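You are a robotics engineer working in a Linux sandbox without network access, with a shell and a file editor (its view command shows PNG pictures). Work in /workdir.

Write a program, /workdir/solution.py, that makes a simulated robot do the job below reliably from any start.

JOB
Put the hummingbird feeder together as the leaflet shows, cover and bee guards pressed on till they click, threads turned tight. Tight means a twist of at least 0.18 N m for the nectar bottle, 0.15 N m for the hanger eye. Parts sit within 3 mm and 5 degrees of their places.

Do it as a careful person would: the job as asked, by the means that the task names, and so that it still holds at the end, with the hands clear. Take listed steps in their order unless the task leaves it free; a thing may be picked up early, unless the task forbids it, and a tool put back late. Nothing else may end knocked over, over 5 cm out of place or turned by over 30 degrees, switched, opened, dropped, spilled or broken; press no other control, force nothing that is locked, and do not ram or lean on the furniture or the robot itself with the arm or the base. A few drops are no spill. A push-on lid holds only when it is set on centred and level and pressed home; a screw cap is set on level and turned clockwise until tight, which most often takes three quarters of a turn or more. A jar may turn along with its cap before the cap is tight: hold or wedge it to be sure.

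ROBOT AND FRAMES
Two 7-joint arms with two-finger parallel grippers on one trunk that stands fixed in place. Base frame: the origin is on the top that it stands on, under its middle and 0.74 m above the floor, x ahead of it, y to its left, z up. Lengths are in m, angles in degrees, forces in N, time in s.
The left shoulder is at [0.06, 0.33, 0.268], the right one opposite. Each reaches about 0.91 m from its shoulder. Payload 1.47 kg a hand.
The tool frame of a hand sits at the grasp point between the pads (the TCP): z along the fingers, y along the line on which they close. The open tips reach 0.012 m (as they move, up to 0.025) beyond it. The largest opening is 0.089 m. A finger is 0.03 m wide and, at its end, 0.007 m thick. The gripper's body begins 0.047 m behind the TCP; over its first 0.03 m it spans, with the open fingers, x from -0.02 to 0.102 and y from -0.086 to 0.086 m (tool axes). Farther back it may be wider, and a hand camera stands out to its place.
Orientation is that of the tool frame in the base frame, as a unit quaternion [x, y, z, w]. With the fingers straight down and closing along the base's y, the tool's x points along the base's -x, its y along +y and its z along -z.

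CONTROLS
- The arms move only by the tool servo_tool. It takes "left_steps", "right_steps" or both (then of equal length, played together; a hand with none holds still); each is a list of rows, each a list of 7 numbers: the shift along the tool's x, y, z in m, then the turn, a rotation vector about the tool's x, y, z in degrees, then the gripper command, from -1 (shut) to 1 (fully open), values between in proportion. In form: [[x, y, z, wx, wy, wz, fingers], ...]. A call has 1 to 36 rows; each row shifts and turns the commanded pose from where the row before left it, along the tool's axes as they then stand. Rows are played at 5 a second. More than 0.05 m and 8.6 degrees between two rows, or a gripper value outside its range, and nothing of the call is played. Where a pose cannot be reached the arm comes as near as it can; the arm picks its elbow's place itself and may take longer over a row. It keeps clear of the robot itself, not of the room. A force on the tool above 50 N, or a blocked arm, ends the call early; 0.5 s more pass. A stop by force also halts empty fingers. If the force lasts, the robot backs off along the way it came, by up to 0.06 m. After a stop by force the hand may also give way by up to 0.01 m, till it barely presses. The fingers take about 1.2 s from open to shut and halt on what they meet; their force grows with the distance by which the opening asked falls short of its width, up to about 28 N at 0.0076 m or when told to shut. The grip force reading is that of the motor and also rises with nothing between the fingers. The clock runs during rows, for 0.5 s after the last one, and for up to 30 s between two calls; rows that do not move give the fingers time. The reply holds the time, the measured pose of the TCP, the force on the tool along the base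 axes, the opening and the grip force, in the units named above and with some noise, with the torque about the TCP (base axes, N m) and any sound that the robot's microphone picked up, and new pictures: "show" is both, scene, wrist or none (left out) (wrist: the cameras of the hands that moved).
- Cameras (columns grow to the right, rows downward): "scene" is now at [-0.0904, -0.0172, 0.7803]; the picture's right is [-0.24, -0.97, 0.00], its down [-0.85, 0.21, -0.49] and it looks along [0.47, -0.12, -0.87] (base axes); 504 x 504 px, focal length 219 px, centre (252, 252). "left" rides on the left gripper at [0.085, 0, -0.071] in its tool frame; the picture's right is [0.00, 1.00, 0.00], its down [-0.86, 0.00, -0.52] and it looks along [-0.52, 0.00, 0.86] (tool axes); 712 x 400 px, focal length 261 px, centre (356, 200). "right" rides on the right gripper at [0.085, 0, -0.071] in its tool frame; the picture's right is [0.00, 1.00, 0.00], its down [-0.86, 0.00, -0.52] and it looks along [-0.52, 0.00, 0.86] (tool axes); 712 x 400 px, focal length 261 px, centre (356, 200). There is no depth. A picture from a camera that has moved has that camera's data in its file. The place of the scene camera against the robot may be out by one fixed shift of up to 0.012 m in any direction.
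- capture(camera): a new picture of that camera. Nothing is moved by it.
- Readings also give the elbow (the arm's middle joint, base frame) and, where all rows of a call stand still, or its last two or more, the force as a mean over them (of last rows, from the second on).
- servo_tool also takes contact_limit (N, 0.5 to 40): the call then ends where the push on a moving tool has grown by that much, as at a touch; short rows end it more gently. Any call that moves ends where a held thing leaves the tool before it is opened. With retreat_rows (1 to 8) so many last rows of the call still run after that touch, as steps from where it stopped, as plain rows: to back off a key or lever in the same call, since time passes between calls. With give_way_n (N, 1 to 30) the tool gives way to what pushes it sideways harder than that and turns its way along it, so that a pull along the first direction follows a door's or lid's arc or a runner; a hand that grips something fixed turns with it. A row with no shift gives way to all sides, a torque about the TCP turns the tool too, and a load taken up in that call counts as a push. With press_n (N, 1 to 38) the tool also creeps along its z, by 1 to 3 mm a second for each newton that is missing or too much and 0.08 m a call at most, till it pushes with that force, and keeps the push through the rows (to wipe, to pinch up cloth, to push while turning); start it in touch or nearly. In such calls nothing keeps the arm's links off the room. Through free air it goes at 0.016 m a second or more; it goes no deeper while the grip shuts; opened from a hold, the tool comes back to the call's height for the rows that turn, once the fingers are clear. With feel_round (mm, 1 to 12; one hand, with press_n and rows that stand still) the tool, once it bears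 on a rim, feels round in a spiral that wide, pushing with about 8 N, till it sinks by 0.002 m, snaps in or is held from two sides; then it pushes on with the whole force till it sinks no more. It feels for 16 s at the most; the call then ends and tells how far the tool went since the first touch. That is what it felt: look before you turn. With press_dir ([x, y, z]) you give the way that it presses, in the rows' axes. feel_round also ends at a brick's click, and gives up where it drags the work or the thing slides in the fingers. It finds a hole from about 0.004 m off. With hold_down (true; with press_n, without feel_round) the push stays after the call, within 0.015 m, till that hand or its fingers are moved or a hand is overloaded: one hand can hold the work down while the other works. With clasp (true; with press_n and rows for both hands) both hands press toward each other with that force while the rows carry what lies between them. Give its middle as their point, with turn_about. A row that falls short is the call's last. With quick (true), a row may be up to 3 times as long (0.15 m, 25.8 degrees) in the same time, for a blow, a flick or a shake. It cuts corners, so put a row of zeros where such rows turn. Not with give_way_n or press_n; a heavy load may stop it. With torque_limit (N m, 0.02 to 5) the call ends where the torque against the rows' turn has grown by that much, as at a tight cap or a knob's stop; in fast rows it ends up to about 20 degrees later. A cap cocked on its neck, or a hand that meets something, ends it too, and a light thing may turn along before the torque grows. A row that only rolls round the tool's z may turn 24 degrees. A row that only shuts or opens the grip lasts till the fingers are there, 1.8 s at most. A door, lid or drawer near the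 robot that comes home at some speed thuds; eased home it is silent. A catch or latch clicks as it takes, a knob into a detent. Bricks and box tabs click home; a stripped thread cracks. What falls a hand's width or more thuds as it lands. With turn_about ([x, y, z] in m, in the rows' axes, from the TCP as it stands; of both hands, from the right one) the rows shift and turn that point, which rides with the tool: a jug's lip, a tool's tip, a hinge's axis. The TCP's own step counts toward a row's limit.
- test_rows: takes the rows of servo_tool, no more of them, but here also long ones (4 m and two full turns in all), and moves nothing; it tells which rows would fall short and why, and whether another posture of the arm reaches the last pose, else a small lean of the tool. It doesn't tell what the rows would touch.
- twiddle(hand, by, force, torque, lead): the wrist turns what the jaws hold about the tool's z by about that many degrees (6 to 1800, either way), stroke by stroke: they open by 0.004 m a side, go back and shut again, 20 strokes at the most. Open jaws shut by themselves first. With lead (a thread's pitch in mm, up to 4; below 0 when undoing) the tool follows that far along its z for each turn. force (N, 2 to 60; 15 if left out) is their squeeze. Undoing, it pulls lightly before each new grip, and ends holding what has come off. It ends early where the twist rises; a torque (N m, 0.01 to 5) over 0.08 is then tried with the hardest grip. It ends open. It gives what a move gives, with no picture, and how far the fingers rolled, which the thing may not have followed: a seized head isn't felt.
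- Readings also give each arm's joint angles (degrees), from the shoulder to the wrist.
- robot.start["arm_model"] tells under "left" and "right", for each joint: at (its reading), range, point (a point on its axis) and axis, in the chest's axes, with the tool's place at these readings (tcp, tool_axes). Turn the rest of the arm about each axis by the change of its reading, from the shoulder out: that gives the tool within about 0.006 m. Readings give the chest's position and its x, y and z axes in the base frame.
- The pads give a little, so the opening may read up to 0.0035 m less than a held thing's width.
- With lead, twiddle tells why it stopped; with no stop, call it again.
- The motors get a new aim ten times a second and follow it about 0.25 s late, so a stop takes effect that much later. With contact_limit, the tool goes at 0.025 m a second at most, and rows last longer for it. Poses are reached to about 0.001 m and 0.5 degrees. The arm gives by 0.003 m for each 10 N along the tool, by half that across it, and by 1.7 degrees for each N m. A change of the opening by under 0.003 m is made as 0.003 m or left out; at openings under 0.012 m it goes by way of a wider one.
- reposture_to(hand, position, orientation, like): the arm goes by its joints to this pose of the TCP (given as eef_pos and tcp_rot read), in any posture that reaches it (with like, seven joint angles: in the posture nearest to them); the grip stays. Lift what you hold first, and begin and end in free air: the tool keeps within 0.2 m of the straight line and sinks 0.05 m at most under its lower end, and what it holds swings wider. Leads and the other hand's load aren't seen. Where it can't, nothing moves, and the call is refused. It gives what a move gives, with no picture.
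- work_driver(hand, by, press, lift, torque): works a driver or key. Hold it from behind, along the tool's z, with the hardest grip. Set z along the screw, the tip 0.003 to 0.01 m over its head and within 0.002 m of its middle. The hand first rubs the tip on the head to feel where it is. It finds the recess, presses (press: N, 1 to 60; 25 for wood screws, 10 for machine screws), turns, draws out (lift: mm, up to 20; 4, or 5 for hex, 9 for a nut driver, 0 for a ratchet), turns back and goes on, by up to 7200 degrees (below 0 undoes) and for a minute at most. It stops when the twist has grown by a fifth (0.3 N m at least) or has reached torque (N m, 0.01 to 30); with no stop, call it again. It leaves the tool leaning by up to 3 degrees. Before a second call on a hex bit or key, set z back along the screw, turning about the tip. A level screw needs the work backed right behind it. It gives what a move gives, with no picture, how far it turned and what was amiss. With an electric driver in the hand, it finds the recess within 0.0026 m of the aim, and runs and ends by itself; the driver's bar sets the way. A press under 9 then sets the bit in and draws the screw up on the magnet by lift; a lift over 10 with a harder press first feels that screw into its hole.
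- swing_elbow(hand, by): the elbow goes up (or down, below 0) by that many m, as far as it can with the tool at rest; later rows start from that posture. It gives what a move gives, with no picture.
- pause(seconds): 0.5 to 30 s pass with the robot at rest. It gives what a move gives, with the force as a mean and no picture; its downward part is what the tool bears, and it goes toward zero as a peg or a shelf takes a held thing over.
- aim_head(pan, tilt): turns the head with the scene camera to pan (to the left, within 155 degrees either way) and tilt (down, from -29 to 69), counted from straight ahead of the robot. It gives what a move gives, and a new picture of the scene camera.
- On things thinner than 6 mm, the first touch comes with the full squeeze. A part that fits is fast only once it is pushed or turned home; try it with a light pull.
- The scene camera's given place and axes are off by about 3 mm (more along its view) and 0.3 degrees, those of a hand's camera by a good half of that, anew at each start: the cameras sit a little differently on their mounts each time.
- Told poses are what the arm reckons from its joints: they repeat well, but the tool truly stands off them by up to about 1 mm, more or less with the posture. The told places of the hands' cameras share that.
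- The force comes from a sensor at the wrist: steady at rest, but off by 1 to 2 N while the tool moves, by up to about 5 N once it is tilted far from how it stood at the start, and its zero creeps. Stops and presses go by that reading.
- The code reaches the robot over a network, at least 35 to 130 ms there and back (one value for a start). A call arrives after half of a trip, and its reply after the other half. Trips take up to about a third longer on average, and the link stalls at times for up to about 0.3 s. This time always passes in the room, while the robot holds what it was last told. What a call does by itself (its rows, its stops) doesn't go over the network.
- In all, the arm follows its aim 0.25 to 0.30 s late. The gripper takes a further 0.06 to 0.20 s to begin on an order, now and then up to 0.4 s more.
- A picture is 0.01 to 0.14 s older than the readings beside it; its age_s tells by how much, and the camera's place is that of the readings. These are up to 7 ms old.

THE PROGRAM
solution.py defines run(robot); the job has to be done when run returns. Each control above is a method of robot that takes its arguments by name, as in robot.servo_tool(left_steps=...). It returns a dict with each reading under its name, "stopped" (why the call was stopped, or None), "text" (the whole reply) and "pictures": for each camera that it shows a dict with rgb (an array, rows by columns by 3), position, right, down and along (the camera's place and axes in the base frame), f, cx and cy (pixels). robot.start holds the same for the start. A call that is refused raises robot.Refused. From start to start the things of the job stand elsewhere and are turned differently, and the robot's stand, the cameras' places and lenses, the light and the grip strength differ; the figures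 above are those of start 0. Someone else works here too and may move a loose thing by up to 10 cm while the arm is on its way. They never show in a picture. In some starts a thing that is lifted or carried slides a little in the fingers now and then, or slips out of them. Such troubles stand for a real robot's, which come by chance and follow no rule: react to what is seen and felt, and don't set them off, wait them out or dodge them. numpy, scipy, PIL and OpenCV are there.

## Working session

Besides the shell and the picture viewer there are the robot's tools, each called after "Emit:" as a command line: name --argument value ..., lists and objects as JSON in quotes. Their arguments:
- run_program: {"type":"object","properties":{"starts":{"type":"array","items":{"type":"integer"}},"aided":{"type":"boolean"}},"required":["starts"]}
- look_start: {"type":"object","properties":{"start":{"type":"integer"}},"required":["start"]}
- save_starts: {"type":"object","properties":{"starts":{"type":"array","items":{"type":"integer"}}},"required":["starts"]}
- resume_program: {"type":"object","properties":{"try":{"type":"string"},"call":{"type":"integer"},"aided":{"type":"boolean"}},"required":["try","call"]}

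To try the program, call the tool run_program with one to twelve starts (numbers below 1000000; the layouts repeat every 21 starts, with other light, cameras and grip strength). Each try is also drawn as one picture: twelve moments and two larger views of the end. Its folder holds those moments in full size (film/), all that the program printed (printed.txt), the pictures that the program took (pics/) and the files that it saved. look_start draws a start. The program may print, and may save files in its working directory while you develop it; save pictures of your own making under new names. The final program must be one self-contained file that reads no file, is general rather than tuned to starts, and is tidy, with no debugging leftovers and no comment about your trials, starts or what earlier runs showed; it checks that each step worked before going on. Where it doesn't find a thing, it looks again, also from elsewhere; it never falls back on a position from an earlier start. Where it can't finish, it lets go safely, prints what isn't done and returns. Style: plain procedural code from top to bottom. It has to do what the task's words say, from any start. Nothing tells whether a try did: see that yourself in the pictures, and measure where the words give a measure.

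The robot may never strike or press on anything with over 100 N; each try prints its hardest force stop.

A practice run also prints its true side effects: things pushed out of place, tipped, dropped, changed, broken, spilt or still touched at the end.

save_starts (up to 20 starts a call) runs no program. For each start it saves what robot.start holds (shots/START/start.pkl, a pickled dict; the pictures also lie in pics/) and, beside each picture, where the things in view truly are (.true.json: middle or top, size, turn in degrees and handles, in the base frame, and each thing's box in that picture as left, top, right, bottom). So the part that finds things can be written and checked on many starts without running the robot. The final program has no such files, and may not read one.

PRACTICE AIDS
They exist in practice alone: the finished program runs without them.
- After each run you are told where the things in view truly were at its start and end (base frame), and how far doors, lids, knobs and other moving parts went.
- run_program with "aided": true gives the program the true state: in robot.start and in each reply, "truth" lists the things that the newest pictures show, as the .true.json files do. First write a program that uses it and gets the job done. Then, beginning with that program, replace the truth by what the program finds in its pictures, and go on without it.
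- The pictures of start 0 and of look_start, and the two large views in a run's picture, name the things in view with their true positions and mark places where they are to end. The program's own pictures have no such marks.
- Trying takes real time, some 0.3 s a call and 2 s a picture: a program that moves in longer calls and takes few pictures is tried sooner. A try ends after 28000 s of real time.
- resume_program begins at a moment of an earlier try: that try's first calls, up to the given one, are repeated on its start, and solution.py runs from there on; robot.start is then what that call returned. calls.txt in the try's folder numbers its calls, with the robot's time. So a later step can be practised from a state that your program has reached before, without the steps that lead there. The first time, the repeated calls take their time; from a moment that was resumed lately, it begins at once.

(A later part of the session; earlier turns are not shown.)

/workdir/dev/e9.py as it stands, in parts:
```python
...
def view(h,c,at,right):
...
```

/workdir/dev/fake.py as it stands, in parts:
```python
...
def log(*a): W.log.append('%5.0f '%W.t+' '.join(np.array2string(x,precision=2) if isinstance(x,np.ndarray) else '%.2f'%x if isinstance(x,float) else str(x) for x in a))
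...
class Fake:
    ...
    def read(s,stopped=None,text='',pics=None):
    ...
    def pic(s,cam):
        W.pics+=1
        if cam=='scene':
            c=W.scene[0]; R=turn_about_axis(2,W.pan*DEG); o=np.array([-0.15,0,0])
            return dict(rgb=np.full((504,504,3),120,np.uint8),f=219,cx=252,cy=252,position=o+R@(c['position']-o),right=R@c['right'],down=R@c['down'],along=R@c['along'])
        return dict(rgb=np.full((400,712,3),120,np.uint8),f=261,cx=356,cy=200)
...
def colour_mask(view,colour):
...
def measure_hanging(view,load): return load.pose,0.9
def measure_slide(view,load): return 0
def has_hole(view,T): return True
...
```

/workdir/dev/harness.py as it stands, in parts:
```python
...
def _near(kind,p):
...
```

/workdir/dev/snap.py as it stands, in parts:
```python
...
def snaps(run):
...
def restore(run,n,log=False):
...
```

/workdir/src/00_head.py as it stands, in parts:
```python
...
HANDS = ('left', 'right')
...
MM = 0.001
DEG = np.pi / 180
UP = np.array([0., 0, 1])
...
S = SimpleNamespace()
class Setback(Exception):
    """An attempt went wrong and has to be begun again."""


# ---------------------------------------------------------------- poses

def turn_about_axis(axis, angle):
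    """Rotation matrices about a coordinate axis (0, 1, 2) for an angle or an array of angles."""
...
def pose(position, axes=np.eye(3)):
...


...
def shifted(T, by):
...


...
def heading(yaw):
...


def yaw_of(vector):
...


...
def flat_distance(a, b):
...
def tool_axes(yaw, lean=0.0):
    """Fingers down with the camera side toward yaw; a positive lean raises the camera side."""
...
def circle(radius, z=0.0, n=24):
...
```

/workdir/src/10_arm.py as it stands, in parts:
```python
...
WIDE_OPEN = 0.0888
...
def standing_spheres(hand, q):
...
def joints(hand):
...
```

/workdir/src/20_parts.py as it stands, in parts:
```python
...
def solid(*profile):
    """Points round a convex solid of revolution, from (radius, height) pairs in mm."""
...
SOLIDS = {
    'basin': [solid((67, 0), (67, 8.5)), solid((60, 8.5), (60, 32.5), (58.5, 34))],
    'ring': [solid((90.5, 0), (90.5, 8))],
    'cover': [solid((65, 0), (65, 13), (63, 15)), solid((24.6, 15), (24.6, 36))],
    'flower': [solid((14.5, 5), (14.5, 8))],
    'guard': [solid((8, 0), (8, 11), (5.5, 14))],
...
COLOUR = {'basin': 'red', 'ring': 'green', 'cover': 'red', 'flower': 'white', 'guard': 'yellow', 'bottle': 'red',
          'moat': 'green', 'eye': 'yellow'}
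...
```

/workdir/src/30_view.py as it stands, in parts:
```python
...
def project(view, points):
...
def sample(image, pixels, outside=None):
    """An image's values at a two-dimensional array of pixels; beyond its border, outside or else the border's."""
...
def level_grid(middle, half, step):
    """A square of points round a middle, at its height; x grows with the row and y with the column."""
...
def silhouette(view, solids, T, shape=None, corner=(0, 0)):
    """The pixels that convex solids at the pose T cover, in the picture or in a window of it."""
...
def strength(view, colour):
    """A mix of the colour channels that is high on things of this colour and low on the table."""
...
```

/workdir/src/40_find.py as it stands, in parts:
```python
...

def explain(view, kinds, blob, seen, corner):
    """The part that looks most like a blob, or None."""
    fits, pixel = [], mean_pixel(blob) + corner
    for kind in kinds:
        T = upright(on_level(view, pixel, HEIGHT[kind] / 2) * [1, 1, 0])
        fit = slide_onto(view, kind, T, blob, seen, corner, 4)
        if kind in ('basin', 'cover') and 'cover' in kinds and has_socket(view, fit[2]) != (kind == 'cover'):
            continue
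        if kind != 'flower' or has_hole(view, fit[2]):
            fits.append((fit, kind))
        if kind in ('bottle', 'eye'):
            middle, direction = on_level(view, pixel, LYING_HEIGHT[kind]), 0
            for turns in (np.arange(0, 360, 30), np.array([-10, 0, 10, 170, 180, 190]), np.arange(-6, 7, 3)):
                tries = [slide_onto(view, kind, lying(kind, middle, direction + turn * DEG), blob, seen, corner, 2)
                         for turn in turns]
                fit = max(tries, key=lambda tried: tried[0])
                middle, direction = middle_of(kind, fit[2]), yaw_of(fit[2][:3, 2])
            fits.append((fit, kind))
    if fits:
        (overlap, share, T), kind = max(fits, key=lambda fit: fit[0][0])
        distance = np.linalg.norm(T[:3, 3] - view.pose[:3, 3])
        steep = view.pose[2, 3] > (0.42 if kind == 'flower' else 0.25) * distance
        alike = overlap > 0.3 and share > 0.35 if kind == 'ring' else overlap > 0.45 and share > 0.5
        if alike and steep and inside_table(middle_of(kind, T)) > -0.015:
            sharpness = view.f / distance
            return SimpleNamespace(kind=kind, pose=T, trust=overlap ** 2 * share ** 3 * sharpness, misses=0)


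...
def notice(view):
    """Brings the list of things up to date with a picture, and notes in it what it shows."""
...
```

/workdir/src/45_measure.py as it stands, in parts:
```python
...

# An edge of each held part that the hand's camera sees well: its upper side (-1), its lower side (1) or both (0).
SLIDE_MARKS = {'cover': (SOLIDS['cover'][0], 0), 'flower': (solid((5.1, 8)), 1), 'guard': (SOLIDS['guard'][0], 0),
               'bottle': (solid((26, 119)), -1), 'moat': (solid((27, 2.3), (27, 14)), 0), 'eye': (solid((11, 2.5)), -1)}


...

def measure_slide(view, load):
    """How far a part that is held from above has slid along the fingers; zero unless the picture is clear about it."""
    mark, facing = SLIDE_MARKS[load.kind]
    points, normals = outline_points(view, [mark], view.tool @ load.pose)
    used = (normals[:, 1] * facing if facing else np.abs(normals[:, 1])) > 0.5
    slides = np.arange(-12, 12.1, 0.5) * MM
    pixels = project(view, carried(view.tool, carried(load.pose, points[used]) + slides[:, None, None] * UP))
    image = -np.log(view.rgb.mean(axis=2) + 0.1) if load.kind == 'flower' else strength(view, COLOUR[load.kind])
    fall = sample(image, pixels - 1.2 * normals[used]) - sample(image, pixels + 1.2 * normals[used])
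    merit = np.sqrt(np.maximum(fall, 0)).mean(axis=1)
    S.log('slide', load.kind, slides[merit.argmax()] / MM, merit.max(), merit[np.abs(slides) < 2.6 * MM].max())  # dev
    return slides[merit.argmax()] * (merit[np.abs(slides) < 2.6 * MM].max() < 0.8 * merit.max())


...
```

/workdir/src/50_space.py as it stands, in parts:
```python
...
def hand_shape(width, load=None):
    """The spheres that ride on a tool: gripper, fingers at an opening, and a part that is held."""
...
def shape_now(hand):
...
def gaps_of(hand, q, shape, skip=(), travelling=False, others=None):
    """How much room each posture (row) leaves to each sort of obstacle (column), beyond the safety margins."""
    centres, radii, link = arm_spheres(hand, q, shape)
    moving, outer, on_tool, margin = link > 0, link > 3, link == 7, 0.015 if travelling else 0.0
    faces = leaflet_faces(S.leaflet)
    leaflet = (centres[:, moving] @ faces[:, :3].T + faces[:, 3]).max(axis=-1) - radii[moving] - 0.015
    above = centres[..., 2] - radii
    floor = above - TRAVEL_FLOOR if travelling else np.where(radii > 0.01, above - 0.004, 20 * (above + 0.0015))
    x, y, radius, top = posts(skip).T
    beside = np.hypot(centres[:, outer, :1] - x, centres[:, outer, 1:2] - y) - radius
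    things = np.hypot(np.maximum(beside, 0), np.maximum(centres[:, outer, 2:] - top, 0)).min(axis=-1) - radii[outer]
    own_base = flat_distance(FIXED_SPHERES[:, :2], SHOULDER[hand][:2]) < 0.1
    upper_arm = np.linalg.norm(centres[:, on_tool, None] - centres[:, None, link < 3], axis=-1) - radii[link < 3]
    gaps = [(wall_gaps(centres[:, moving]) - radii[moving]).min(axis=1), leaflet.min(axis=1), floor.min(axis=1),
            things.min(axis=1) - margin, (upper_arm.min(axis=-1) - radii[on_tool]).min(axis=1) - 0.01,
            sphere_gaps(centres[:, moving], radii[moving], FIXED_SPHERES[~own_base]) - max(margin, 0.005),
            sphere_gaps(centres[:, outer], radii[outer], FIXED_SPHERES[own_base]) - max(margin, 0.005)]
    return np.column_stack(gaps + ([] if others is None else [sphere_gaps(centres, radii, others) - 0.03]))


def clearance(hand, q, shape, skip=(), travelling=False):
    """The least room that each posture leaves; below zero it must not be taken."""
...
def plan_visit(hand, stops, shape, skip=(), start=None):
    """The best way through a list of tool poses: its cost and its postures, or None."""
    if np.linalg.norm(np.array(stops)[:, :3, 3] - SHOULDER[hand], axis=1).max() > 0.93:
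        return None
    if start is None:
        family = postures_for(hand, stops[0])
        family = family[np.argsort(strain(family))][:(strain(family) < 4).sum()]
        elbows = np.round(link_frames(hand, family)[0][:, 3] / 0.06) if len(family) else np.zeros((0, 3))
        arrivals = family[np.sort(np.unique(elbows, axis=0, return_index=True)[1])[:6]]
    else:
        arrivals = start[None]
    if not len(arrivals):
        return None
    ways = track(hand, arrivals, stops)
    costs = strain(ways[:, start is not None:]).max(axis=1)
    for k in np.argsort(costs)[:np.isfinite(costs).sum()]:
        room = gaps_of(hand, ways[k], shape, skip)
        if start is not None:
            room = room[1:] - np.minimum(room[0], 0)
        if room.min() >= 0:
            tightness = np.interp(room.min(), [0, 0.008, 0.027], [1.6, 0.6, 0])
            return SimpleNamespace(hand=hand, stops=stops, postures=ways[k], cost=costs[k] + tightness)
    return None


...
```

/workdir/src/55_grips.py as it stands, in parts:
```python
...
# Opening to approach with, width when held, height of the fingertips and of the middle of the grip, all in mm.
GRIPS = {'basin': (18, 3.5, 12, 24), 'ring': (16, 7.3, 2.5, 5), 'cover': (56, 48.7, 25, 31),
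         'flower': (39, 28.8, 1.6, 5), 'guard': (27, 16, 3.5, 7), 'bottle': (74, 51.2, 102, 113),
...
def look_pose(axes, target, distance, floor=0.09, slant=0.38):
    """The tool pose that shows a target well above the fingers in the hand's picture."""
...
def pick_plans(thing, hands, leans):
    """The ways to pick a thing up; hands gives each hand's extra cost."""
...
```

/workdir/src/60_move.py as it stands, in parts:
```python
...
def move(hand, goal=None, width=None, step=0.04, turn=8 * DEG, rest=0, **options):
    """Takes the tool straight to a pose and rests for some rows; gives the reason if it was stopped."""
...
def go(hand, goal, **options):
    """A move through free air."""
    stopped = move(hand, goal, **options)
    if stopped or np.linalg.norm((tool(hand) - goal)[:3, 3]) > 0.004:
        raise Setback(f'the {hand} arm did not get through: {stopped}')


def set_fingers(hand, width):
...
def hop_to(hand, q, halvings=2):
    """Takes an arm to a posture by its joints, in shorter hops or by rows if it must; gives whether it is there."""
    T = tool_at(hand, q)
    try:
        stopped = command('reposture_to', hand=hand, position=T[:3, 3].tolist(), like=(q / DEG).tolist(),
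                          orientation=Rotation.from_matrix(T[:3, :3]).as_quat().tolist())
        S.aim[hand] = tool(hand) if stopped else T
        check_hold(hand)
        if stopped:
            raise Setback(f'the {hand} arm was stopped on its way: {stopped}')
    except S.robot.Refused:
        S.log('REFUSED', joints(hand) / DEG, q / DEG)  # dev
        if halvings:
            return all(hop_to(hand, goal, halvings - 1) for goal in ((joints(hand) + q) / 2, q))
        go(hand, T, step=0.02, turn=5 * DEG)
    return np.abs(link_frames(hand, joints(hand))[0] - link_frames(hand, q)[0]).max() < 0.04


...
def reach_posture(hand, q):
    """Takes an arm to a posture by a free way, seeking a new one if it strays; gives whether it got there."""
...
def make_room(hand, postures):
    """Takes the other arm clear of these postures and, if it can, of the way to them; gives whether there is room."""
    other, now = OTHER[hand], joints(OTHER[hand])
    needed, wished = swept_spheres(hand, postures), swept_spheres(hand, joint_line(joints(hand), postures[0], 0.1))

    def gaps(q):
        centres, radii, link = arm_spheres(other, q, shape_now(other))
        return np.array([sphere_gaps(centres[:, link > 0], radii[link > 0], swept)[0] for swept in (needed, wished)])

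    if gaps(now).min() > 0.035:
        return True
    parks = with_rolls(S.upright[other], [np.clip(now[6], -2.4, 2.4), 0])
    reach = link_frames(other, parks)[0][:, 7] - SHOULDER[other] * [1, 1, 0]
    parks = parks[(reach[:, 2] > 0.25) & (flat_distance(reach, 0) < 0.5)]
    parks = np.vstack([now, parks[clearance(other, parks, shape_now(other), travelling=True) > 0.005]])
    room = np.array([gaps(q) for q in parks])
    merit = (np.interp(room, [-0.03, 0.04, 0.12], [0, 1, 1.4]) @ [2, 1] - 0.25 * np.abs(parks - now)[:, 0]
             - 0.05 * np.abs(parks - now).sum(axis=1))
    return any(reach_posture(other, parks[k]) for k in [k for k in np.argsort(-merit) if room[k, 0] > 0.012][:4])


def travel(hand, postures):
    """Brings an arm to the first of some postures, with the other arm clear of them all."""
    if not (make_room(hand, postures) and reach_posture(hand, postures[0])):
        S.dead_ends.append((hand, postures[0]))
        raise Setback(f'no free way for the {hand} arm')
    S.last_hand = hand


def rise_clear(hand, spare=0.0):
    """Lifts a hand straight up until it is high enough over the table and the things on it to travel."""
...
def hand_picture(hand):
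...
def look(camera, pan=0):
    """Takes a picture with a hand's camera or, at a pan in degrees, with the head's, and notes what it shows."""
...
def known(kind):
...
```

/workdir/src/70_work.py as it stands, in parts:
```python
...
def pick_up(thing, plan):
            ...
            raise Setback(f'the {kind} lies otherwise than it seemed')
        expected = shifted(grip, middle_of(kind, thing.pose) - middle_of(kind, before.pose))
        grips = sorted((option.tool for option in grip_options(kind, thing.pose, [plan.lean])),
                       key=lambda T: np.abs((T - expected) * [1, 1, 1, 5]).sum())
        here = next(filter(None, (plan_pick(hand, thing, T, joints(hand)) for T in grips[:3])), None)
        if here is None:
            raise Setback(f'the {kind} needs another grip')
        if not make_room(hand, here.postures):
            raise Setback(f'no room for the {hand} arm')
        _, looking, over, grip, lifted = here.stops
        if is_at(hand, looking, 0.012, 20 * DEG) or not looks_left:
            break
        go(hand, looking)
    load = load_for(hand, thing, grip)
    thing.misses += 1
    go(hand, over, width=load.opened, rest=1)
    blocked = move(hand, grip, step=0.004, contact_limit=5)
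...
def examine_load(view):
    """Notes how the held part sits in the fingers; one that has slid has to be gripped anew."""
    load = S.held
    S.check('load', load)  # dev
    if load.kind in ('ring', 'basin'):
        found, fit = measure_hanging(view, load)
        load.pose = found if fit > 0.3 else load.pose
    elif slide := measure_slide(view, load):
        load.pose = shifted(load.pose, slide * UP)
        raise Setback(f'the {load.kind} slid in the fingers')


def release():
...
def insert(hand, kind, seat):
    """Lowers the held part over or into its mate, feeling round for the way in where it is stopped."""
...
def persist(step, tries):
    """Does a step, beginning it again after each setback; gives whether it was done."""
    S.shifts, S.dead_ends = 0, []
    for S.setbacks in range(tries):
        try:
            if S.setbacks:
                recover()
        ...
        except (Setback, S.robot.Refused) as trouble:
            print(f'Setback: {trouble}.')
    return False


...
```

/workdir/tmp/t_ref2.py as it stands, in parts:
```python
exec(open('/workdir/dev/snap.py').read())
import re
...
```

```bash
cd /workdir; cat > tmp/e3.py <<'E'
import sys; sys.path.insert(0,'dev'); from ed import *
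rep("'basin': (18, 3.5, 12, 24)","'basin': (18, 5.7, 12, 24)")
rep('''    """An attempt went wrong and has to be begun again."""
''','''    """An attempt went wrong and has to be begun again."""


class Blocked(Setback):
    """An arm did not get to where it was to go."""
''')
rep("raise Setback(f'the {hand} arm did not get through: {stopped}')","raise Blocked(f'the {hand} arm did not get through')")
rep("raise Setback(f'the {hand} arm was stopped on its way: {stopped}')","raise Blocked(f'the {hand} arm was stopped on its way')")
rep('''    if not (make_room(hand, postures) and reach_posture(hand, postures[0])):
        S.dead_ends.append((hand, postures[0]))
        raise Setback(f'no free way for the {hand} arm')
''','''    S.goal = hand, postures[0]
    if not (make_room(hand, postures) and reach_posture(hand, postures[0])):
        raise Blocked(f'no free way for the {hand} arm')
''')
rep("raise Setback(f'no room for the {hand} arm')","raise Blocked(f'no room for the {hand} arm')")
rep('''            print(f'Setback: {trouble}.')
''','''            print(f'Setback: {trouble}.')
            S.dead_ends += [S.goal] * isinstance(trouble, Blocked)
''')
rep('''    parks = np.vstack([now, parks[clearance(other, parks, shape_now(other), travelling=True) > 0.005]])
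''','''    free = gaps_of(other, parks, shape_now(other), travelling=True, others=standing_spheres(hand, joints(hand)))
    parks = np.vstack([now, parks[free.min(axis=1) > 0.005]])
''')
rep("FIXED_SPHERES[~own_base]) - max(margin, 0.005),","FIXED_SPHERES[~own_base]) - 0.005 - 1.3 * margin,")
rep('''            tightness = np.interp(room.min(), [0, 0.008, 0.027], [1.6, 0.6, 0])
''','''            tightness = np.interp(min(room.min(), room[:, 5].min() - 0.012), [-0.012, 0, 0.008, 0.027], [2.2, 1.6, 0.6, 0])
''')
rep('''SLIDE_MARKS = {'cover': (SOLIDS['cover'][0], 0), 'flower': (solid((5.1, 8)), 1), 'guard': (SOLIDS['guard'][0], 0),
               'bottle': (solid((26, 119)), -1), 'moat': (solid((27, 2.3), (27, 14)), 0), 'eye': (solid((11, 2.5)), -1)}
''','''SLIDE_MARKS = {'cover': (SOLIDS['cover'][0], 0), 'guard': (SOLIDS['guard'][0], 0), 'bottle': (solid((26, 119)), -1),
               'moat': (solid((27, 2.3), (27, 14)), 0), 'eye': (solid((11, 2.5)), -1)}
''')
rep("# An edge of each held part that the hand's camera sees well: its upper side (-1), its lower side (1) or both (0).","# An edge of a held part that the hand's camera sees well: its upper side (-1) or both its sides (0).")
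rep('''    image = -np.log(view.rgb.mean(axis=2) + 0.1) if load.kind == 'flower' else strength(view, COLOUR[load.kind])
''','''    image = strength(view, COLOUR[load.kind])
''')
rep('''    elif slide := measure_slide(view, load):
        load.pose = shifted(load.pose, slide * UP)
        raise''','''    elif load.kind in SLIDE_MARKS and has_slid(view, load):
        raise''')
rep('''def measure_slide(view, load):
    """How far a part that is held from above has slid along the fingers; zero unless the picture is clear about it."""''','''def has_slid(view, load):
    """Whether the picture is clear that a part which is held from above has slid along the fingers."""''')
rep("    return slides[merit.argmax()] * (merit[np.abs(slides) < 2.6 * MM].max() < 0.8 * merit.max())","    return merit[np.abs(slides) < 2.6 * MM].max() < 0.8 * merit.max()")
rep('''def explain(view, kinds, blob, seen, corner):''','''def centred_on_ring(view, T):
    """The feeder's pose near T at which its ring lies best on the green in a picture, and the share of it that does."""
    offsets, green = level_grid(np.zeros(3), 0.075, 0.003).reshape(-1, 1, 3), colour_mask(view, 'green')
    on, off = (sample(green, project(view, T[:3, 3] + offsets + circle(r, 0.013, 48)), 0) for r in (0.0875, 0.1))
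    shares = (on * (1 - off)).mean(axis=1)
    return shifted(T, offsets[shares.argmax(), 0]), shares.max()


def explain(view, kinds, blob, seen, corner):''')
rep('''        if kind != 'flower' or has_hole(view, fit[2]):
''','''        if kind == 'basin' and S.mounted:
            T, share = centred_on_ring(view, fit[2])
            fit = fit[0], fit[1] * (share > 0.35), T
        if kind != 'flower' or has_hole(view, fit[2]):
''')
E
python tmp/e3.py; sed -i 's/def measure_slide(view,load): return 0/def has_slid(view,load): return False/' dev/fake.py; cat > tmp/t_ring.py <<'E'
exec(open('/workdir/dev/snap.py').read())
out=[]; f0=centred_on_ring
def centred_on_ring(v,T):
    r=f0(v,T); out.append((r[1],flat_distance(r[0][:3,3],tr)/MM,flat_distance(T[:3,3],tr)/MM,v.camera,run[-3:],k)); return r
for run in ('023_start115','023_start113','023_start110','023_start117','023_start114','023_start118'):
    _,s=snaps(run)
    for k in range(14,min(len(s),100),2 if run[-1] in '53' else 3):
        v=restore(run,k); t=[t['centre'] for t in v.truth if 'basin' in t['name']]
        if S.mounted and t: tr=np.array(t[0]); notice(v)
a=np.array([o[:3] for o in out]); sc=np.array([o[3]=='scene' for o in out])
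for m,n in ((sc,'scene'),(~sc,'hand')):
    ok=m&(a[:,0]>0.35); print(n,m.sum(),ok.sum(),'err',np.percentile(a[ok,1],[50,90,100]),'before',np.percentile(a[ok,2],[50,90,100]),'rejected',np.round(a[m&~ok,:2],2).tolist()[:14])
E
python tmp/t_ring.py; cat > tmp/v1.py <<'E'
exec(open('/workdir/dev/snap.py').read())
ims=[]; _,s=snaps('023_start113'); p=np.array([0.271,0.165,0.014])
for k in range(33,140):
    x=s[k-1]
    if x['cam']=='scene' and k>36: continue
    d=np.linalg.norm(x['pic']['position']-p)
    if d>0.42 and k>36: continue
    v=restore('023_start113',k); u=project(v,p)
    if (np.abs(u/v.centre-1)<0.9).all() and not v.hidden[int(u[1]),int(u[0])]:
        h=0.04*v.f/d; M=np.array([[80/h,0,80-u[0]*80/h],[0,80/h,80-u[1]*80/h]]); im=cv2.warpAffine(v.raw,M,(160,160),flags=cv2.INTER_CUBIC); cv2.putText(im,'%d %.2f'%(k,d),(2,12),0,0.4,(0,0,255)); ims.append(im)
ims=(ims+[ims[0]*0]*16)[:16]
cv2.imwrite('/workdir/tmp/v1.png',np.vstack([np.hstack(ims[:8]),np.hstack(ims[8:])])[...,::-1])
E
python tmp/v1.py
```

```text
scene 17 15 err [7.174 8.475 9.214] before [ 9.918 12.052 73.492] rejected [[0.0, 403.57], [0.0, 404.84]]
hand 268 173 err [2.581 4.507 7.425] before [ 11.449  69.152 100.346] rejected [[0.0, 560.83], [0.31, 11.99], [0.0, 626.13], [0.0, 644.48], [0.0, 620.73], [0.0, 599.22], [0.0, 611.91], [0.0, 574.27], [0.11, 168.74], [0.0, 461.32], [0.0, 306.28], [0.0, 412.77], [0.0, 392.52], [0.0, 511.62]]
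```

View /workdir/tmp/v1.png

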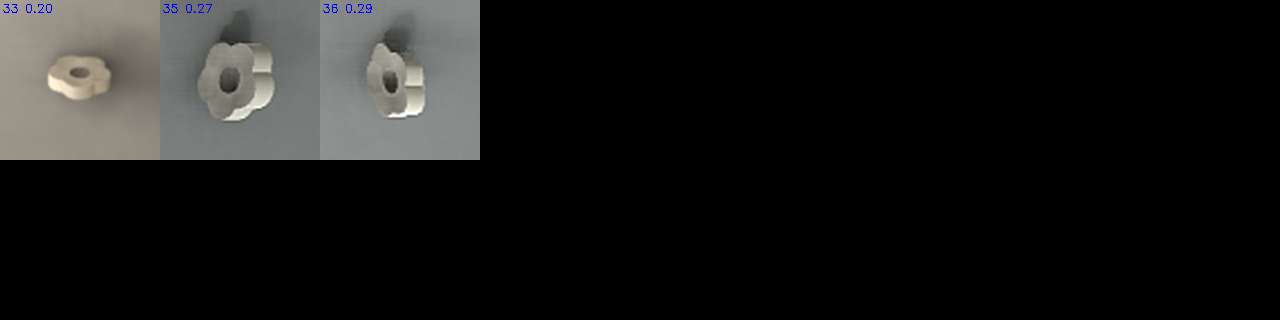

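```bash
cd /workdir; sed -n 40,122p src/30_view.py; cat > tmp/v1.py <<'E'
exec(open('/workdir/dev/snap.py').read())
_,s=snaps('023_start113'); p=np.array([0.271,0.165,0.014]); n=0
for k in range(33,200):
    x=s[k-1]; d=np.linalg.norm(x['pic']['position']-p)
    if d>0.6: continue
    v=restore('023_start113',k); u=project(v,p)
    if (np.abs(u/v.centre-1)<0.9).all() and not v.hidden[int(u[1]),int(u[0])]:
        m=colour_mask(v,'white'); a=silhouette(v,[solid((15,-15),(15,15))],pose(p)); mm=(d/v.f/MM)**2
        print(k,v.camera,'%.2f'%d,'white mm2 %.0f'%((m&a).sum()*mm),'max %.2f'%strength(v,'white')[a].max()); n+=1
        if n>12: break
E
python tmp/v1.py
```

```text
    to = (spheres[:, :3] - origin).astype(np.float32)
    cone = np.sqrt(np.maximum((to ** 2).sum(axis=1) - spheres[:, 3] ** 2, 0)).astype(np.float32)
    return (directions.astype(np.float32) @ to.T > cone).any(axis=-1)


def hits_faces(origins, directions, faces, margin=0.0):
    """Which rays pass through the convex body with these faces before they reach the table."""
    height = origins @ faces[:, :3].T + faces[:, 3] - margin
    rate = directions @ faces[:, :3].T
    at = -height / np.where(rate == 0, 1e-9, rate)
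    enter = np.where(rate < 0, at, 0).max(axis=-1)
    leave = np.where(rate >= 0, at, 9).min(axis=-1)
    return enter < np.minimum(leave, origins[..., 2] / np.maximum(-directions[..., 2], 1e-3))


def silhouette(view, solids, T, shape=None, corner=(0, 0)):
    """The pixels that convex solids at the pose T cover, in the picture or in a window of it."""
    mask = np.zeros(shape or view.rgb.shape[:2], np.uint8)
    for points in solids:
        points = carried(T, points)
        points = points[(points - view.pose[:3, 3]) @ view.pose[:3, 2] > 0.015]
        if len(points) > 2:
            pixels = np.clip(project(view, points) - corner, -9999, 9999)
            cv2.fillConvexPoly(mask, cv2.convexHull(np.round(pixels * 8).astype(np.int32)), 1, shift=3)
    return mask.astype(bool)


def read_view(camera, picture):
    """A picture with its camera's pose, what the robot hides in it, and its colours relative to the table's."""
    view = SimpleNamespace(camera=camera, f=picture['f'], centre=np.array([picture['cx'], picture['cy']]) - 0.5,
                           rgb=np.asarray(picture['rgb'], np.float32))
    spheres = [FIXED_SPHERES] + [standing_spheres(hand, joints(hand)) for hand in HANDS if hand != camera]
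    if camera in HANDS:
        view.tool = tool(camera)
        view.pose = view.tool @ S.mount[camera]
        centres, radii, _ = arm_spheres(camera, joints(camera), finger_spheres(opening(camera)))
        spheres.append(np.column_stack([centres[0], radii]))
    else:
        view.pose = pose(picture['position'], np.array([picture['right'], picture['down'], picture['along']]).T)
    origin, spheres = view.pose[:3, 3], np.vstack(spheres)
    spheres[:, 3] += np.minimum(0.02 * np.linalg.norm(spheres[:, :3] - origin, axis=1), 0.012)
    spheres = spheres[np.linalg.norm(spheres[:, :3] - origin, axis=1) > spheres[:, 3] + 0.02]
    rows, columns = view.rgb.shape[:2]
    pixels = np.stack(np.meshgrid(np.arange(0, columns, MASK_STEP), np.arange(0, rows, MASK_STEP)), -1) + 1.5
    directions = rays(view, pixels)
    hidden = hits_spheres(origin, directions, spheres)
    if S.leaflet is not None:
        hidden |= hits_faces(origin, directions, leaflet_faces(S.leaflet), 0.012)
    coarse = cv2.resize(view.rgb, hidden.shape[::-1], interpolation=cv2.INTER_AREA)
    greyish = (coarse.min(axis=2) > 40) & (coarse.max(axis=2) < 1.45 * coarse.min(axis=2))
    inside = inside_table(on_level(view, pixels, 0.01))
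    tabletop = ~hidden & (inside > 0.003)
    greys = coarse[greyish & tabletop]
    if len(greys) > 30:
        S.table_colour[camera] = np.median(greys / greys.mean(axis=1)[:, None], axis=0) * np.median(greys)
    view.rgb = view.rgb / S.table_colour[camera].astype(np.float32)
    view.brightest = 255 / S.table_colour[camera][2]
    view.hidden, view.tabletop, view.inside = (image.repeat(MASK_STEP, 0).repeat(MASK_STEP, 1)
                                               for image in (hidden, tabletop, inside))
    return view


def strength(view, colour):
    """A mix of the colour channels that is high on things of this colour and low on the table."""
    weights = {'red': (1, -1, 0), 'green': (-1, 1.5, -0.5), 'yellow': (0, 1, -1), 'white': (0, 0, 1)}[colour]
    return view.rgb @ np.array(weights, np.float32)


def colour_mask(view, colour):
    red, green, blue = np.moveaxis(cv2.GaussianBlur(view.rgb, (0, 0), 0.6) + 0.08, 2, 0)
    if colour == 'red':
        return (red > 1.25 * green) & (green < 1.25 * blue + 0.1 * (red - green))
    if colour == 'green':
        return (green > 1.07 * red) & (green > 1.05 * blue)
    if colour == 'yellow':
        return (green > 1.3 * blue) & (red > 0.98 * green) & (red < 2 * green)
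    plain = (view.tabletop & (np.abs(red - green) + np.abs(green - blue) < 0.1 * green)).astype(np.float32)
    size = (int(view.f * 0.07 / view.pose[2, 3]) | 1,) * 2
    ground = cv2.blur(blue * plain, size) / (cv2.blur(plain, size) + 1e-4)
    least = np.clip((ground + 0.08 + view.brightest) / 2, 1.08 * ground, 1.17 * ground)
    return (blue > least) & (blue > 0.8) & (red < 1.2 * blue) & (ground > 0)


33 right 0.20 white mm2 104 max 1.79
35 left 0.27 white mm2 248 max 1.82
36 left 0.29 white mm2 152 max 1.86
52 left 0.58 white mm2 201 max 2.09
58 left 0.57 white mm2 274 max 1.96
66 left 0.59 white mm2 196 max 1.87
68 left 0.59 white mm2 196 max 1.83
74 right 0.53 white mm2 363 max 1.86
78 left 0.60 white mm2 131 max 1.82
106 right 0.53 white mm2 363 max 1.90
118 left 0.60 white mm2 131 max 1.73
138 left 0.56 white mm2 218 max 2.00
174 right 0.53 white mm2 388 max 1.79
```

```bash
cd /workdir
cat > tmp/drop.py <<'E'

def survey(_s=survey):
    _s(); rng=np.random.default_rng(int(abs(S.reading['t']*1000))%1000); S.site=np.zeros(3)
    todo=known('guard')[:5]+known('moat')+known('flower')[:2]
    for n,thing in enumerate(todo):
        try:
            if not any(thing is t for t in S.things): thing=min(known(thing.kind),key=lambda t:flat_distance(t.pose[:3,3],thing.pose[:3,3]))
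            plans=sorted(pick_plans(thing,dict.fromkeys(HANDS,0),[57]),key=preference)
            if not plans: continue
            plan=plans[0]; hand=plan.hand; pick_up(thing,plan); kind=S.held.kind
            T=S.aim[hand]; yaw=yaw_of(T[:3,0]); P=pose(T[:3,3],tool_axes(yaw,-rng.uniform(10,45)*DEG))
            if kind!='flower' and n%2: P=pose(T[:3,3],tool_axes(yaw,-45*DEG))
            else: P=pose(T[:3,3]*[1,1,0]+0.05*UP,tool_axes(yaw,-33*DEG))
            move(hand,pose(T[:3,3],P[:3,:3]),contact_limit=None) if 0 else move(hand,pose(T[:3,3],P[:3,:3])); move(hand,P); release(); set_fingers(hand,WIDE_OPEN)
            move(hand,pose(T[:3,3]+0.08*UP,P[:3,:3])); look(hand)
            t=_near(kind,T[:3,3]); S.log('LANDED',kind,t and {k:t[k] for k in t if k in('centre','tilt','yaw')})
            if not t: continue
            target=np.array(t['centre'])
            for lean in (0,57,45,0,57):
                for _ in range(12):
                    stop=look_pose(tool_axes(rng.uniform(0,7),lean*DEG),target,0.16,0.1); plan=plan_visit(hand,[stop],hand_shape(WIDE_OPEN))
                    if plan and plan.cost<1.5 and np.abs(plan.postures[0]-joints(hand))[:4].max()<1.5: travel(hand,plan.postures); hand_picture(hand); break
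        except (Setback,S.robot.Refused) as e:
            print(e)
            if S.held: release()
            for h in HANDS: rise_clear(h)
ORDER=[]
E
src/build.sh dev tmp/drop.py; cat src/build.sh
```

```text
2245 solution.py
#!/bin/bash
cd /workdir
if [ "$1" = dev ]; then cat src/[0-9]*.py dev/harness.py $2 > solution.py; else cat src/[0-9]*.py | grep -v '  # dev$' > solution.py; fi
python -m py_compile solution.py && wc -l solution.py
```

Emit:
run_program --starts '[3,5,11,14]' --aided true

```text
start 3: the program ran to its end; ended at 403 s after 300 calls; force stops 1, the hardest at 50 N; side effects: none; picture: runs/024_start3/film.png
truly, at the start (base frame, m): feeder basin middle [0.213, -0.46, 0.017], turned -147.0 degrees; perch ring middle [0.291, -0.127, 0.006], turned -160.0 degrees; feeder flower middle [-0.017, -0.201, 0.004], turned -123.0 degrees; feeder flower middle [0.055, -0.206, 0.004], turned 166.0 degrees; feeder flower middle [0.174, -0.238, 0.004], turned -11.0 degrees; feeder flower middle [0.129, -0.052, 0.004], turned -179.0 degrees; feeder flower middle [0.306, -0.346, 0.004], turned -160.0 degrees; ant moat middle [0.092, 0.057, 0.007], turned 51.0 degrees; feeder cover middle [0.474, -0.274, 0.018], turned -165.0 degrees; bee guard middle [0.604, -0.327, 0.007], turned -18.0 degrees; bee guard middle [0.621, -0.384, 0.007], turned -19.0 degrees; bee guard middle [0.513, -0.481, 0.007], turned 41.0 degrees; bee guard middle [0.346, -0.51, 0.007], turned -71.0 degrees; bee guard middle [0.407, -0.504, 0.007], turned -138.0 degrees; nectar bottle middle [0.697, -0.621, 0.026], turned -161.0 degrees; hanger eye middle [0.492, -0.742, 0.011], turned -78.0 degrees
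truly, at the end (base frame, m): feeder basin middle [0.213, -0.46, 0.017], turned -147.0 degrees; perch ring middle [0.291, -0.127, 0.006], turned -160.0 degrees; feeder flower middle [-0.017, -0.201, 0.004], turned -123.0 degrees; feeder flower middle [0.153, -0.109, 0.004], turned -42.0 degrees; feeder flower middle [0.174, -0.238, 0.004], turned -11.0 degrees; feeder flower middle [0.129, -0.052, 0.004], turned -179.0 degrees; feeder flower middle [0.356, -0.432, 0.004], turned -49.0 degrees; ant moat middle [0.157, 0.058, 0.007], turned 56.0 degrees; feeder cover middle [0.474, -0.274, 0.018], turned -165.0 degrees; bee guard middle [0.606, -0.296, 0.008], turned 137.0 degrees; bee guard middle [0.545, -0.396, 0.007], turned -100.0 degrees; bee guard middle [0.509, -0.517, 0.008], turned 1.0 degrees; bee guard middle [0.335, -0.491, 0.008], turned -124.0 degrees; bee guard middle [0.503, -0.468, 0.007], turned -54.0 degrees; nectar bottle middle [0.697, -0.621, 0.026], turned -161.0 degrees; hanger eye middle [0.492, -0.742, 0.011], turned -78.0 degrees
The feeder is assembled.
t 402.6 calls 300 pics 63 cpu 21

start 5: the program ran to its end; ended at 425 s after 315 calls; force stops 0; side effects: none; picture: runs/024_start5/film.png
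truly, at the start (base frame, m): feeder basin middle [0.56, -0.054, 0.017], turned -71.0 degrees; perch ring middle [0.508, -0.335, 0.006], turned 142.0 degrees; feeder flower middle [0.802, -0.264, 0.004], turned -55.0 degrees; feeder flower middle [0.787, -0.344, 0.004], turned -92.0 degrees; feeder flower middle [0.688, -0.388, 0.004], turned 16.0 degrees; feeder flower middle [0.584, -0.215, 0.004], turned 49.0 degrees; feeder flower middle [0.681, -0.203, 0.004], turned 102.0 degrees; ant moat middle [0.783, -0.488, 0.007], turned 17.0 degrees; feeder cover middle [0.3, 0.027, 0.018], turned 140.0 degrees; bee guard middle [0.467, 0.084, 0.007], turned -89.0 degrees; bee guard middle [0.403, 0.063, 0.007], turned 138.0 degrees; bee guard middle [0.306, 0.233, 0.007], turned 16.0 degrees; bee guard middle [0.208, 0.221, 0.007], turned -135.0 degrees; nectar bottle middle [0.373, -0.139, 0.026], turned 49.0 degrees; hanger eye middle [0.232, -0.153, 0.011], turned 93.0 degrees; leaflet middle [0.295, -0.525, 0.133], turned 148.0 degrees
truly, at the end (base frame, m): feeder basin middle [0.56, -0.054, 0.017], turned -71.0 degrees; perch ring middle [0.508, -0.335, 0.006], turned 142.0 degrees; feeder flower middle [0.802, -0.264, 0.004], turned -55.0 degrees; feeder flower middle [0.787, -0.344, 0.004], turned -92.0 degrees; feeder flower middle [0.688, -0.388, 0.004], turned 16.0 degrees; feeder flower middle [0.526, -0.225, 0.004], turned 30.0 degrees; feeder flower middle [0.672, -0.229, 0.014], turned 121.0 degrees; ant moat middle [0.714, -0.467, 0.007], turned 16.0 degrees; feeder cover middle [0.3, 0.027, 0.018], turned 140.0 degrees; bee guard middle [0.401, 0.052, 0.007], turned -36.0 degrees; bee guard middle [0.37, 0.063, 0.007], turned -25.0 degrees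; bee guard middle [0.373, 0.046, 0.007], turned 64.0 degrees; bee guard middle [0.294, 0.228, 0.007], turned -92.0 degrees; bee guard middle [0.238, 0.222, 0.007], turned 178.0 degrees; nectar bottle middle [0.373, -0.139, 0.026], turned 49.0 degrees; hanger eye middle [0.232, -0.153, 0.011], turned 93.0 degrees
The feeder is assembled.
t 424.9 calls 315 pics 69 cpu 20

start 11: the program ran to its end; ended at 381 s after 285 calls; force stops 0; side effects: feeder guard on the floor; picture: runs/024_start11/film.png
truly, at the start (base frame, m): feeder basin middle [0.476, -0.186, 0.017], turned -19.0 degrees; perch ring middle [0.277, -0.114, 0.006], turned 5.0 degrees; feeder flower middle [0.309, -0.32, 0.004], turned 78.0 degrees; feeder flower middle [0.359, -0.38, 0.004], turned -50.0 degrees; feeder flower middle [0.448, -0.34, 0.004], turned -39.0 degrees; feeder flower middle [0.44, -0.062, 0.004], turned -50.0 degrees; feeder flower middle [0.205, -0.253, 0.004], turned 83.0 degrees; ant moat middle [0.078, -0.192, 0.007], turned -2.0 degrees; feeder cover middle [0.698, -0.036, 0.018], turned 99.0 degrees; bee guard middle [0.714, -0.241, 0.007], turned 80.0 degrees; bee guard middle [0.545, -0.362, 0.007], turned 94.0 degrees; bee guard middle [0.574, -0.064, 0.007], turned -162.0 degrees; bee guard middle [0.746, -0.143, 0.007], turned 91.0 degrees; bee guard middle [0.497, -0.343, 0.007], turned -31.0 degrees; nectar bottle middle [0.871, -0.058, 0.026], turned 78.0 degrees; hanger eye middle [0.619, -0.294, 0.011], turned -24.0 degrees
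truly, at the end (base frame, m): feeder basin middle [0.476, -0.186, 0.017], turned -19.0 degrees; perch ring middle [0.277, -0.114, 0.006], turned 5.0 degrees; feeder flower middle [0.307, -0.332, 0.004], turned 23.0 degrees; feeder flower middle [0.38, -0.354, 0.014], turned -33.0 degrees; feeder flower middle [0.448, -0.34, 0.004], turned -39.0 degrees; feeder flower middle [0.44, -0.062, 0.004], turned -50.0 degrees; feeder flower middle [0.205, -0.253, 0.004], turned 83.0 degrees; ant moat middle [0.129, -0.182, 0.007], turned -11.0 degrees; feeder cover middle [0.698, -0.036, 0.018], turned 99.0 degrees; bee guard middle [0.731, -0.269, 0.008], turned 173.0 degrees; bee guard middle [0.309, -0.758, -0.733], turned 20.0 degrees; bee guard middle [0.574, -0.064, 0.007], turned -162.0 degrees; bee guard middle [0.783, -0.04, 0.008], turned -91.0 degrees; bee guard middle [0.517, -0.371, 0.008], turned 34.0 degrees; nectar bottle middle [0.871, -0.058, 0.026], turned 78.0 degrees; hanger eye middle [0.619, -0.294, 0.011], turned -24.0 degrees
the fingers came down on something at the guard
The feeder is assembled.
t 381.1 calls 285 pics 62 cpu 18

start 14: the program ran to its end; ended at 465 s after 324 calls; force stops 0; side effects: feeder guard on the floor; picture: runs/024_start14/film.png
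truly, at the start (base frame, m): feeder basin middle [0.403, -0.203, 0.017], turned -141.0 degrees; perch ring middle [0.569, -0.3, 0.006], turned -44.0 degrees; feeder flower middle [0.63, -0.475, 0.004], turned -162.0 degrees; feeder flower middle [0.598, -0.121, 0.004], turned 19.0 degrees; feeder flower middle [0.461, -0.075, 0.004], turned -94.0 degrees; feeder flower middle [0.671, -0.416, 0.004], turned 112.0 degrees; feeder flower middle [0.707, -0.344, 0.004], turned -99.0 degrees; ant moat middle [0.685, -0.165, 0.007], turned 50.0 degrees; feeder cover middle [0.248, -0.124, 0.018], turned -139.0 degrees; bee guard middle [0.514, -0.163, 0.007], turned -121.0 degrees; bee guard middle [0.381, 0.192, 0.007], turned 22.0 degrees; bee guard middle [0.656, -0.064, 0.007], turned -48.0 degrees; bee guard middle [0.299, 0.121, 0.007], turned -140.0 degrees; nectar bottle middle [0.171, 0.057, 0.026], turned 115.0 degrees; hanger eye middle [0.493, 0.064, 0.011], turned 23.0 degrees; leaflet middle [0.389, -0.526, 0.133], turned 135.0 degrees
truly, at the end (base frame, m): feeder basin middle [0.403, -0.203, 0.017], turned -141.0 degrees; perch ring middle [0.569, -0.3, 0.006], turned -44.0 degrees; feeder flower middle [0.604, -0.452, 0.014], turned -137.0 degrees; feeder flower middle [0.594, -0.133, 0.004], turned 144.0 degrees; feeder flower middle [0.461, -0.075, 0.004], turned -94.0 degrees; feeder flower middle [0.671, -0.416, 0.004], turned 112.0 degrees; feeder flower middle [0.707, -0.344, 0.004], turned -99.0 degrees; ant moat middle [0.61, -0.188, 0.007], turned 57.0 degrees; feeder cover middle [0.248, -0.124, 0.018], turned -139.0 degrees; bee guard middle [0.536, -0.201, 0.007], turned 75.0 degrees; bee guard middle [0.263, 0.185, 0.008], turned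 -127.0 degrees; bee guard middle [0.402, 0.465, -0.732], turned 165.0 degrees; bee guard middle [0.679, -0.049, 0.007], turned -45.0 degrees; bee guard middle [0.346, 0.106, 0.007], turned -108.0 degrees; nectar bottle middle [0.171, 0.057, 0.026], turned 115.0 degrees; hanger eye middle [0.493, 0.064, 0.011], turned 23.0 degrees
The feeder is assembled.
t 464.5 calls 324 pics 69 cpu 20
```

```bash
cd /workdir; cat > tmp/gd.py <<'E'
exec(open('/workdir/dev/snap.py').read())
D=[]
for run in ('024_start3','024_start5','024_start11','024_start14'):
    _,s=snaps(run)
    for x in s[13:]:
        if x['cam']=='scene' or x['state']['held'] is not None: continue
        for t in x['truth'] or []:
            k={'bee guard':'guard','feeder flower':'flower','ant moat':'moat'}.get(t['name']); p=np.array(t['centre']); d=np.linalg.norm(x['pic']['position']-p)
            if k and p[2]>0 and d<0.3 and (t['tilt']>5 or k=='guard'): D.append((run,x['n'],k,t))
pickle.dump(D,open('/workdir/tmp/gd.pkl','wb'))
from collections import Counter
print(Counter((k,round(t['tilt']/90)) for _,_,k,t in D)); print(next(t for _,_,k,t in D if k=='guard' and t['tilt']>5))
ims=[]; rng=np.random.default_rng(1)
for tilt,n in ((1,24),(2,8),(0,4)):
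    c=[d for d in D if d[2]=='guard' and round(d[3]['tilt']/90)==tilt]; got=0
    for i in rng.permutation(len(c)):
        run,k,_,t=c[i]; v=restore(run,k); p=np.array(t['centre']); u=project(v,p); d=np.linalg.norm(v.pose[:3,3]-p)
        if (np.abs(u/v.centre-1)<0.88).all() and not v.hidden[int(u[1]),int(u[0])] and d<0.2:
            h=0.015*v.f/d; M=np.array([[55/h,0,55-u[0]*55/h],[0,55/h,55-u[1]*55/h]]); im=cv2.warpAffine(v.raw,M,(110,110),flags=cv2.INTER_CUBIC)
            if tilt==1: a=project(v,p+0.013*heading(t['yaw']*DEG)); cv2.circle(im,tuple((M@np.r_[a,1]).astype(int).tolist()),2,(255,0,0),-1)
            ims.append(im); got+=1
            if got==n: break
ims=(ims+[ims[0]*0]*36)[:36]
cv2.imwrite('/workdir/tmp/v1.png',np.vstack([np.hstack(ims[k:k+12]) for k in (0,12,24)])[...,::-1])
E
python tmp/gd.py
```

```text
Counter({('guard', 0): 230, ('guard', 2): 114, ('guard', 1): 95, ('flower', 2): 20, ('flower', 1): 18})
{'name': 'bee guard', 'centre': [0.335, -0.491, 0.008], 'size': [0.016, 0.016, 0.014], 'yaw': -124.0, 'tilt': 90, 'foot_top_z': [-0.002, 0.018]}
```

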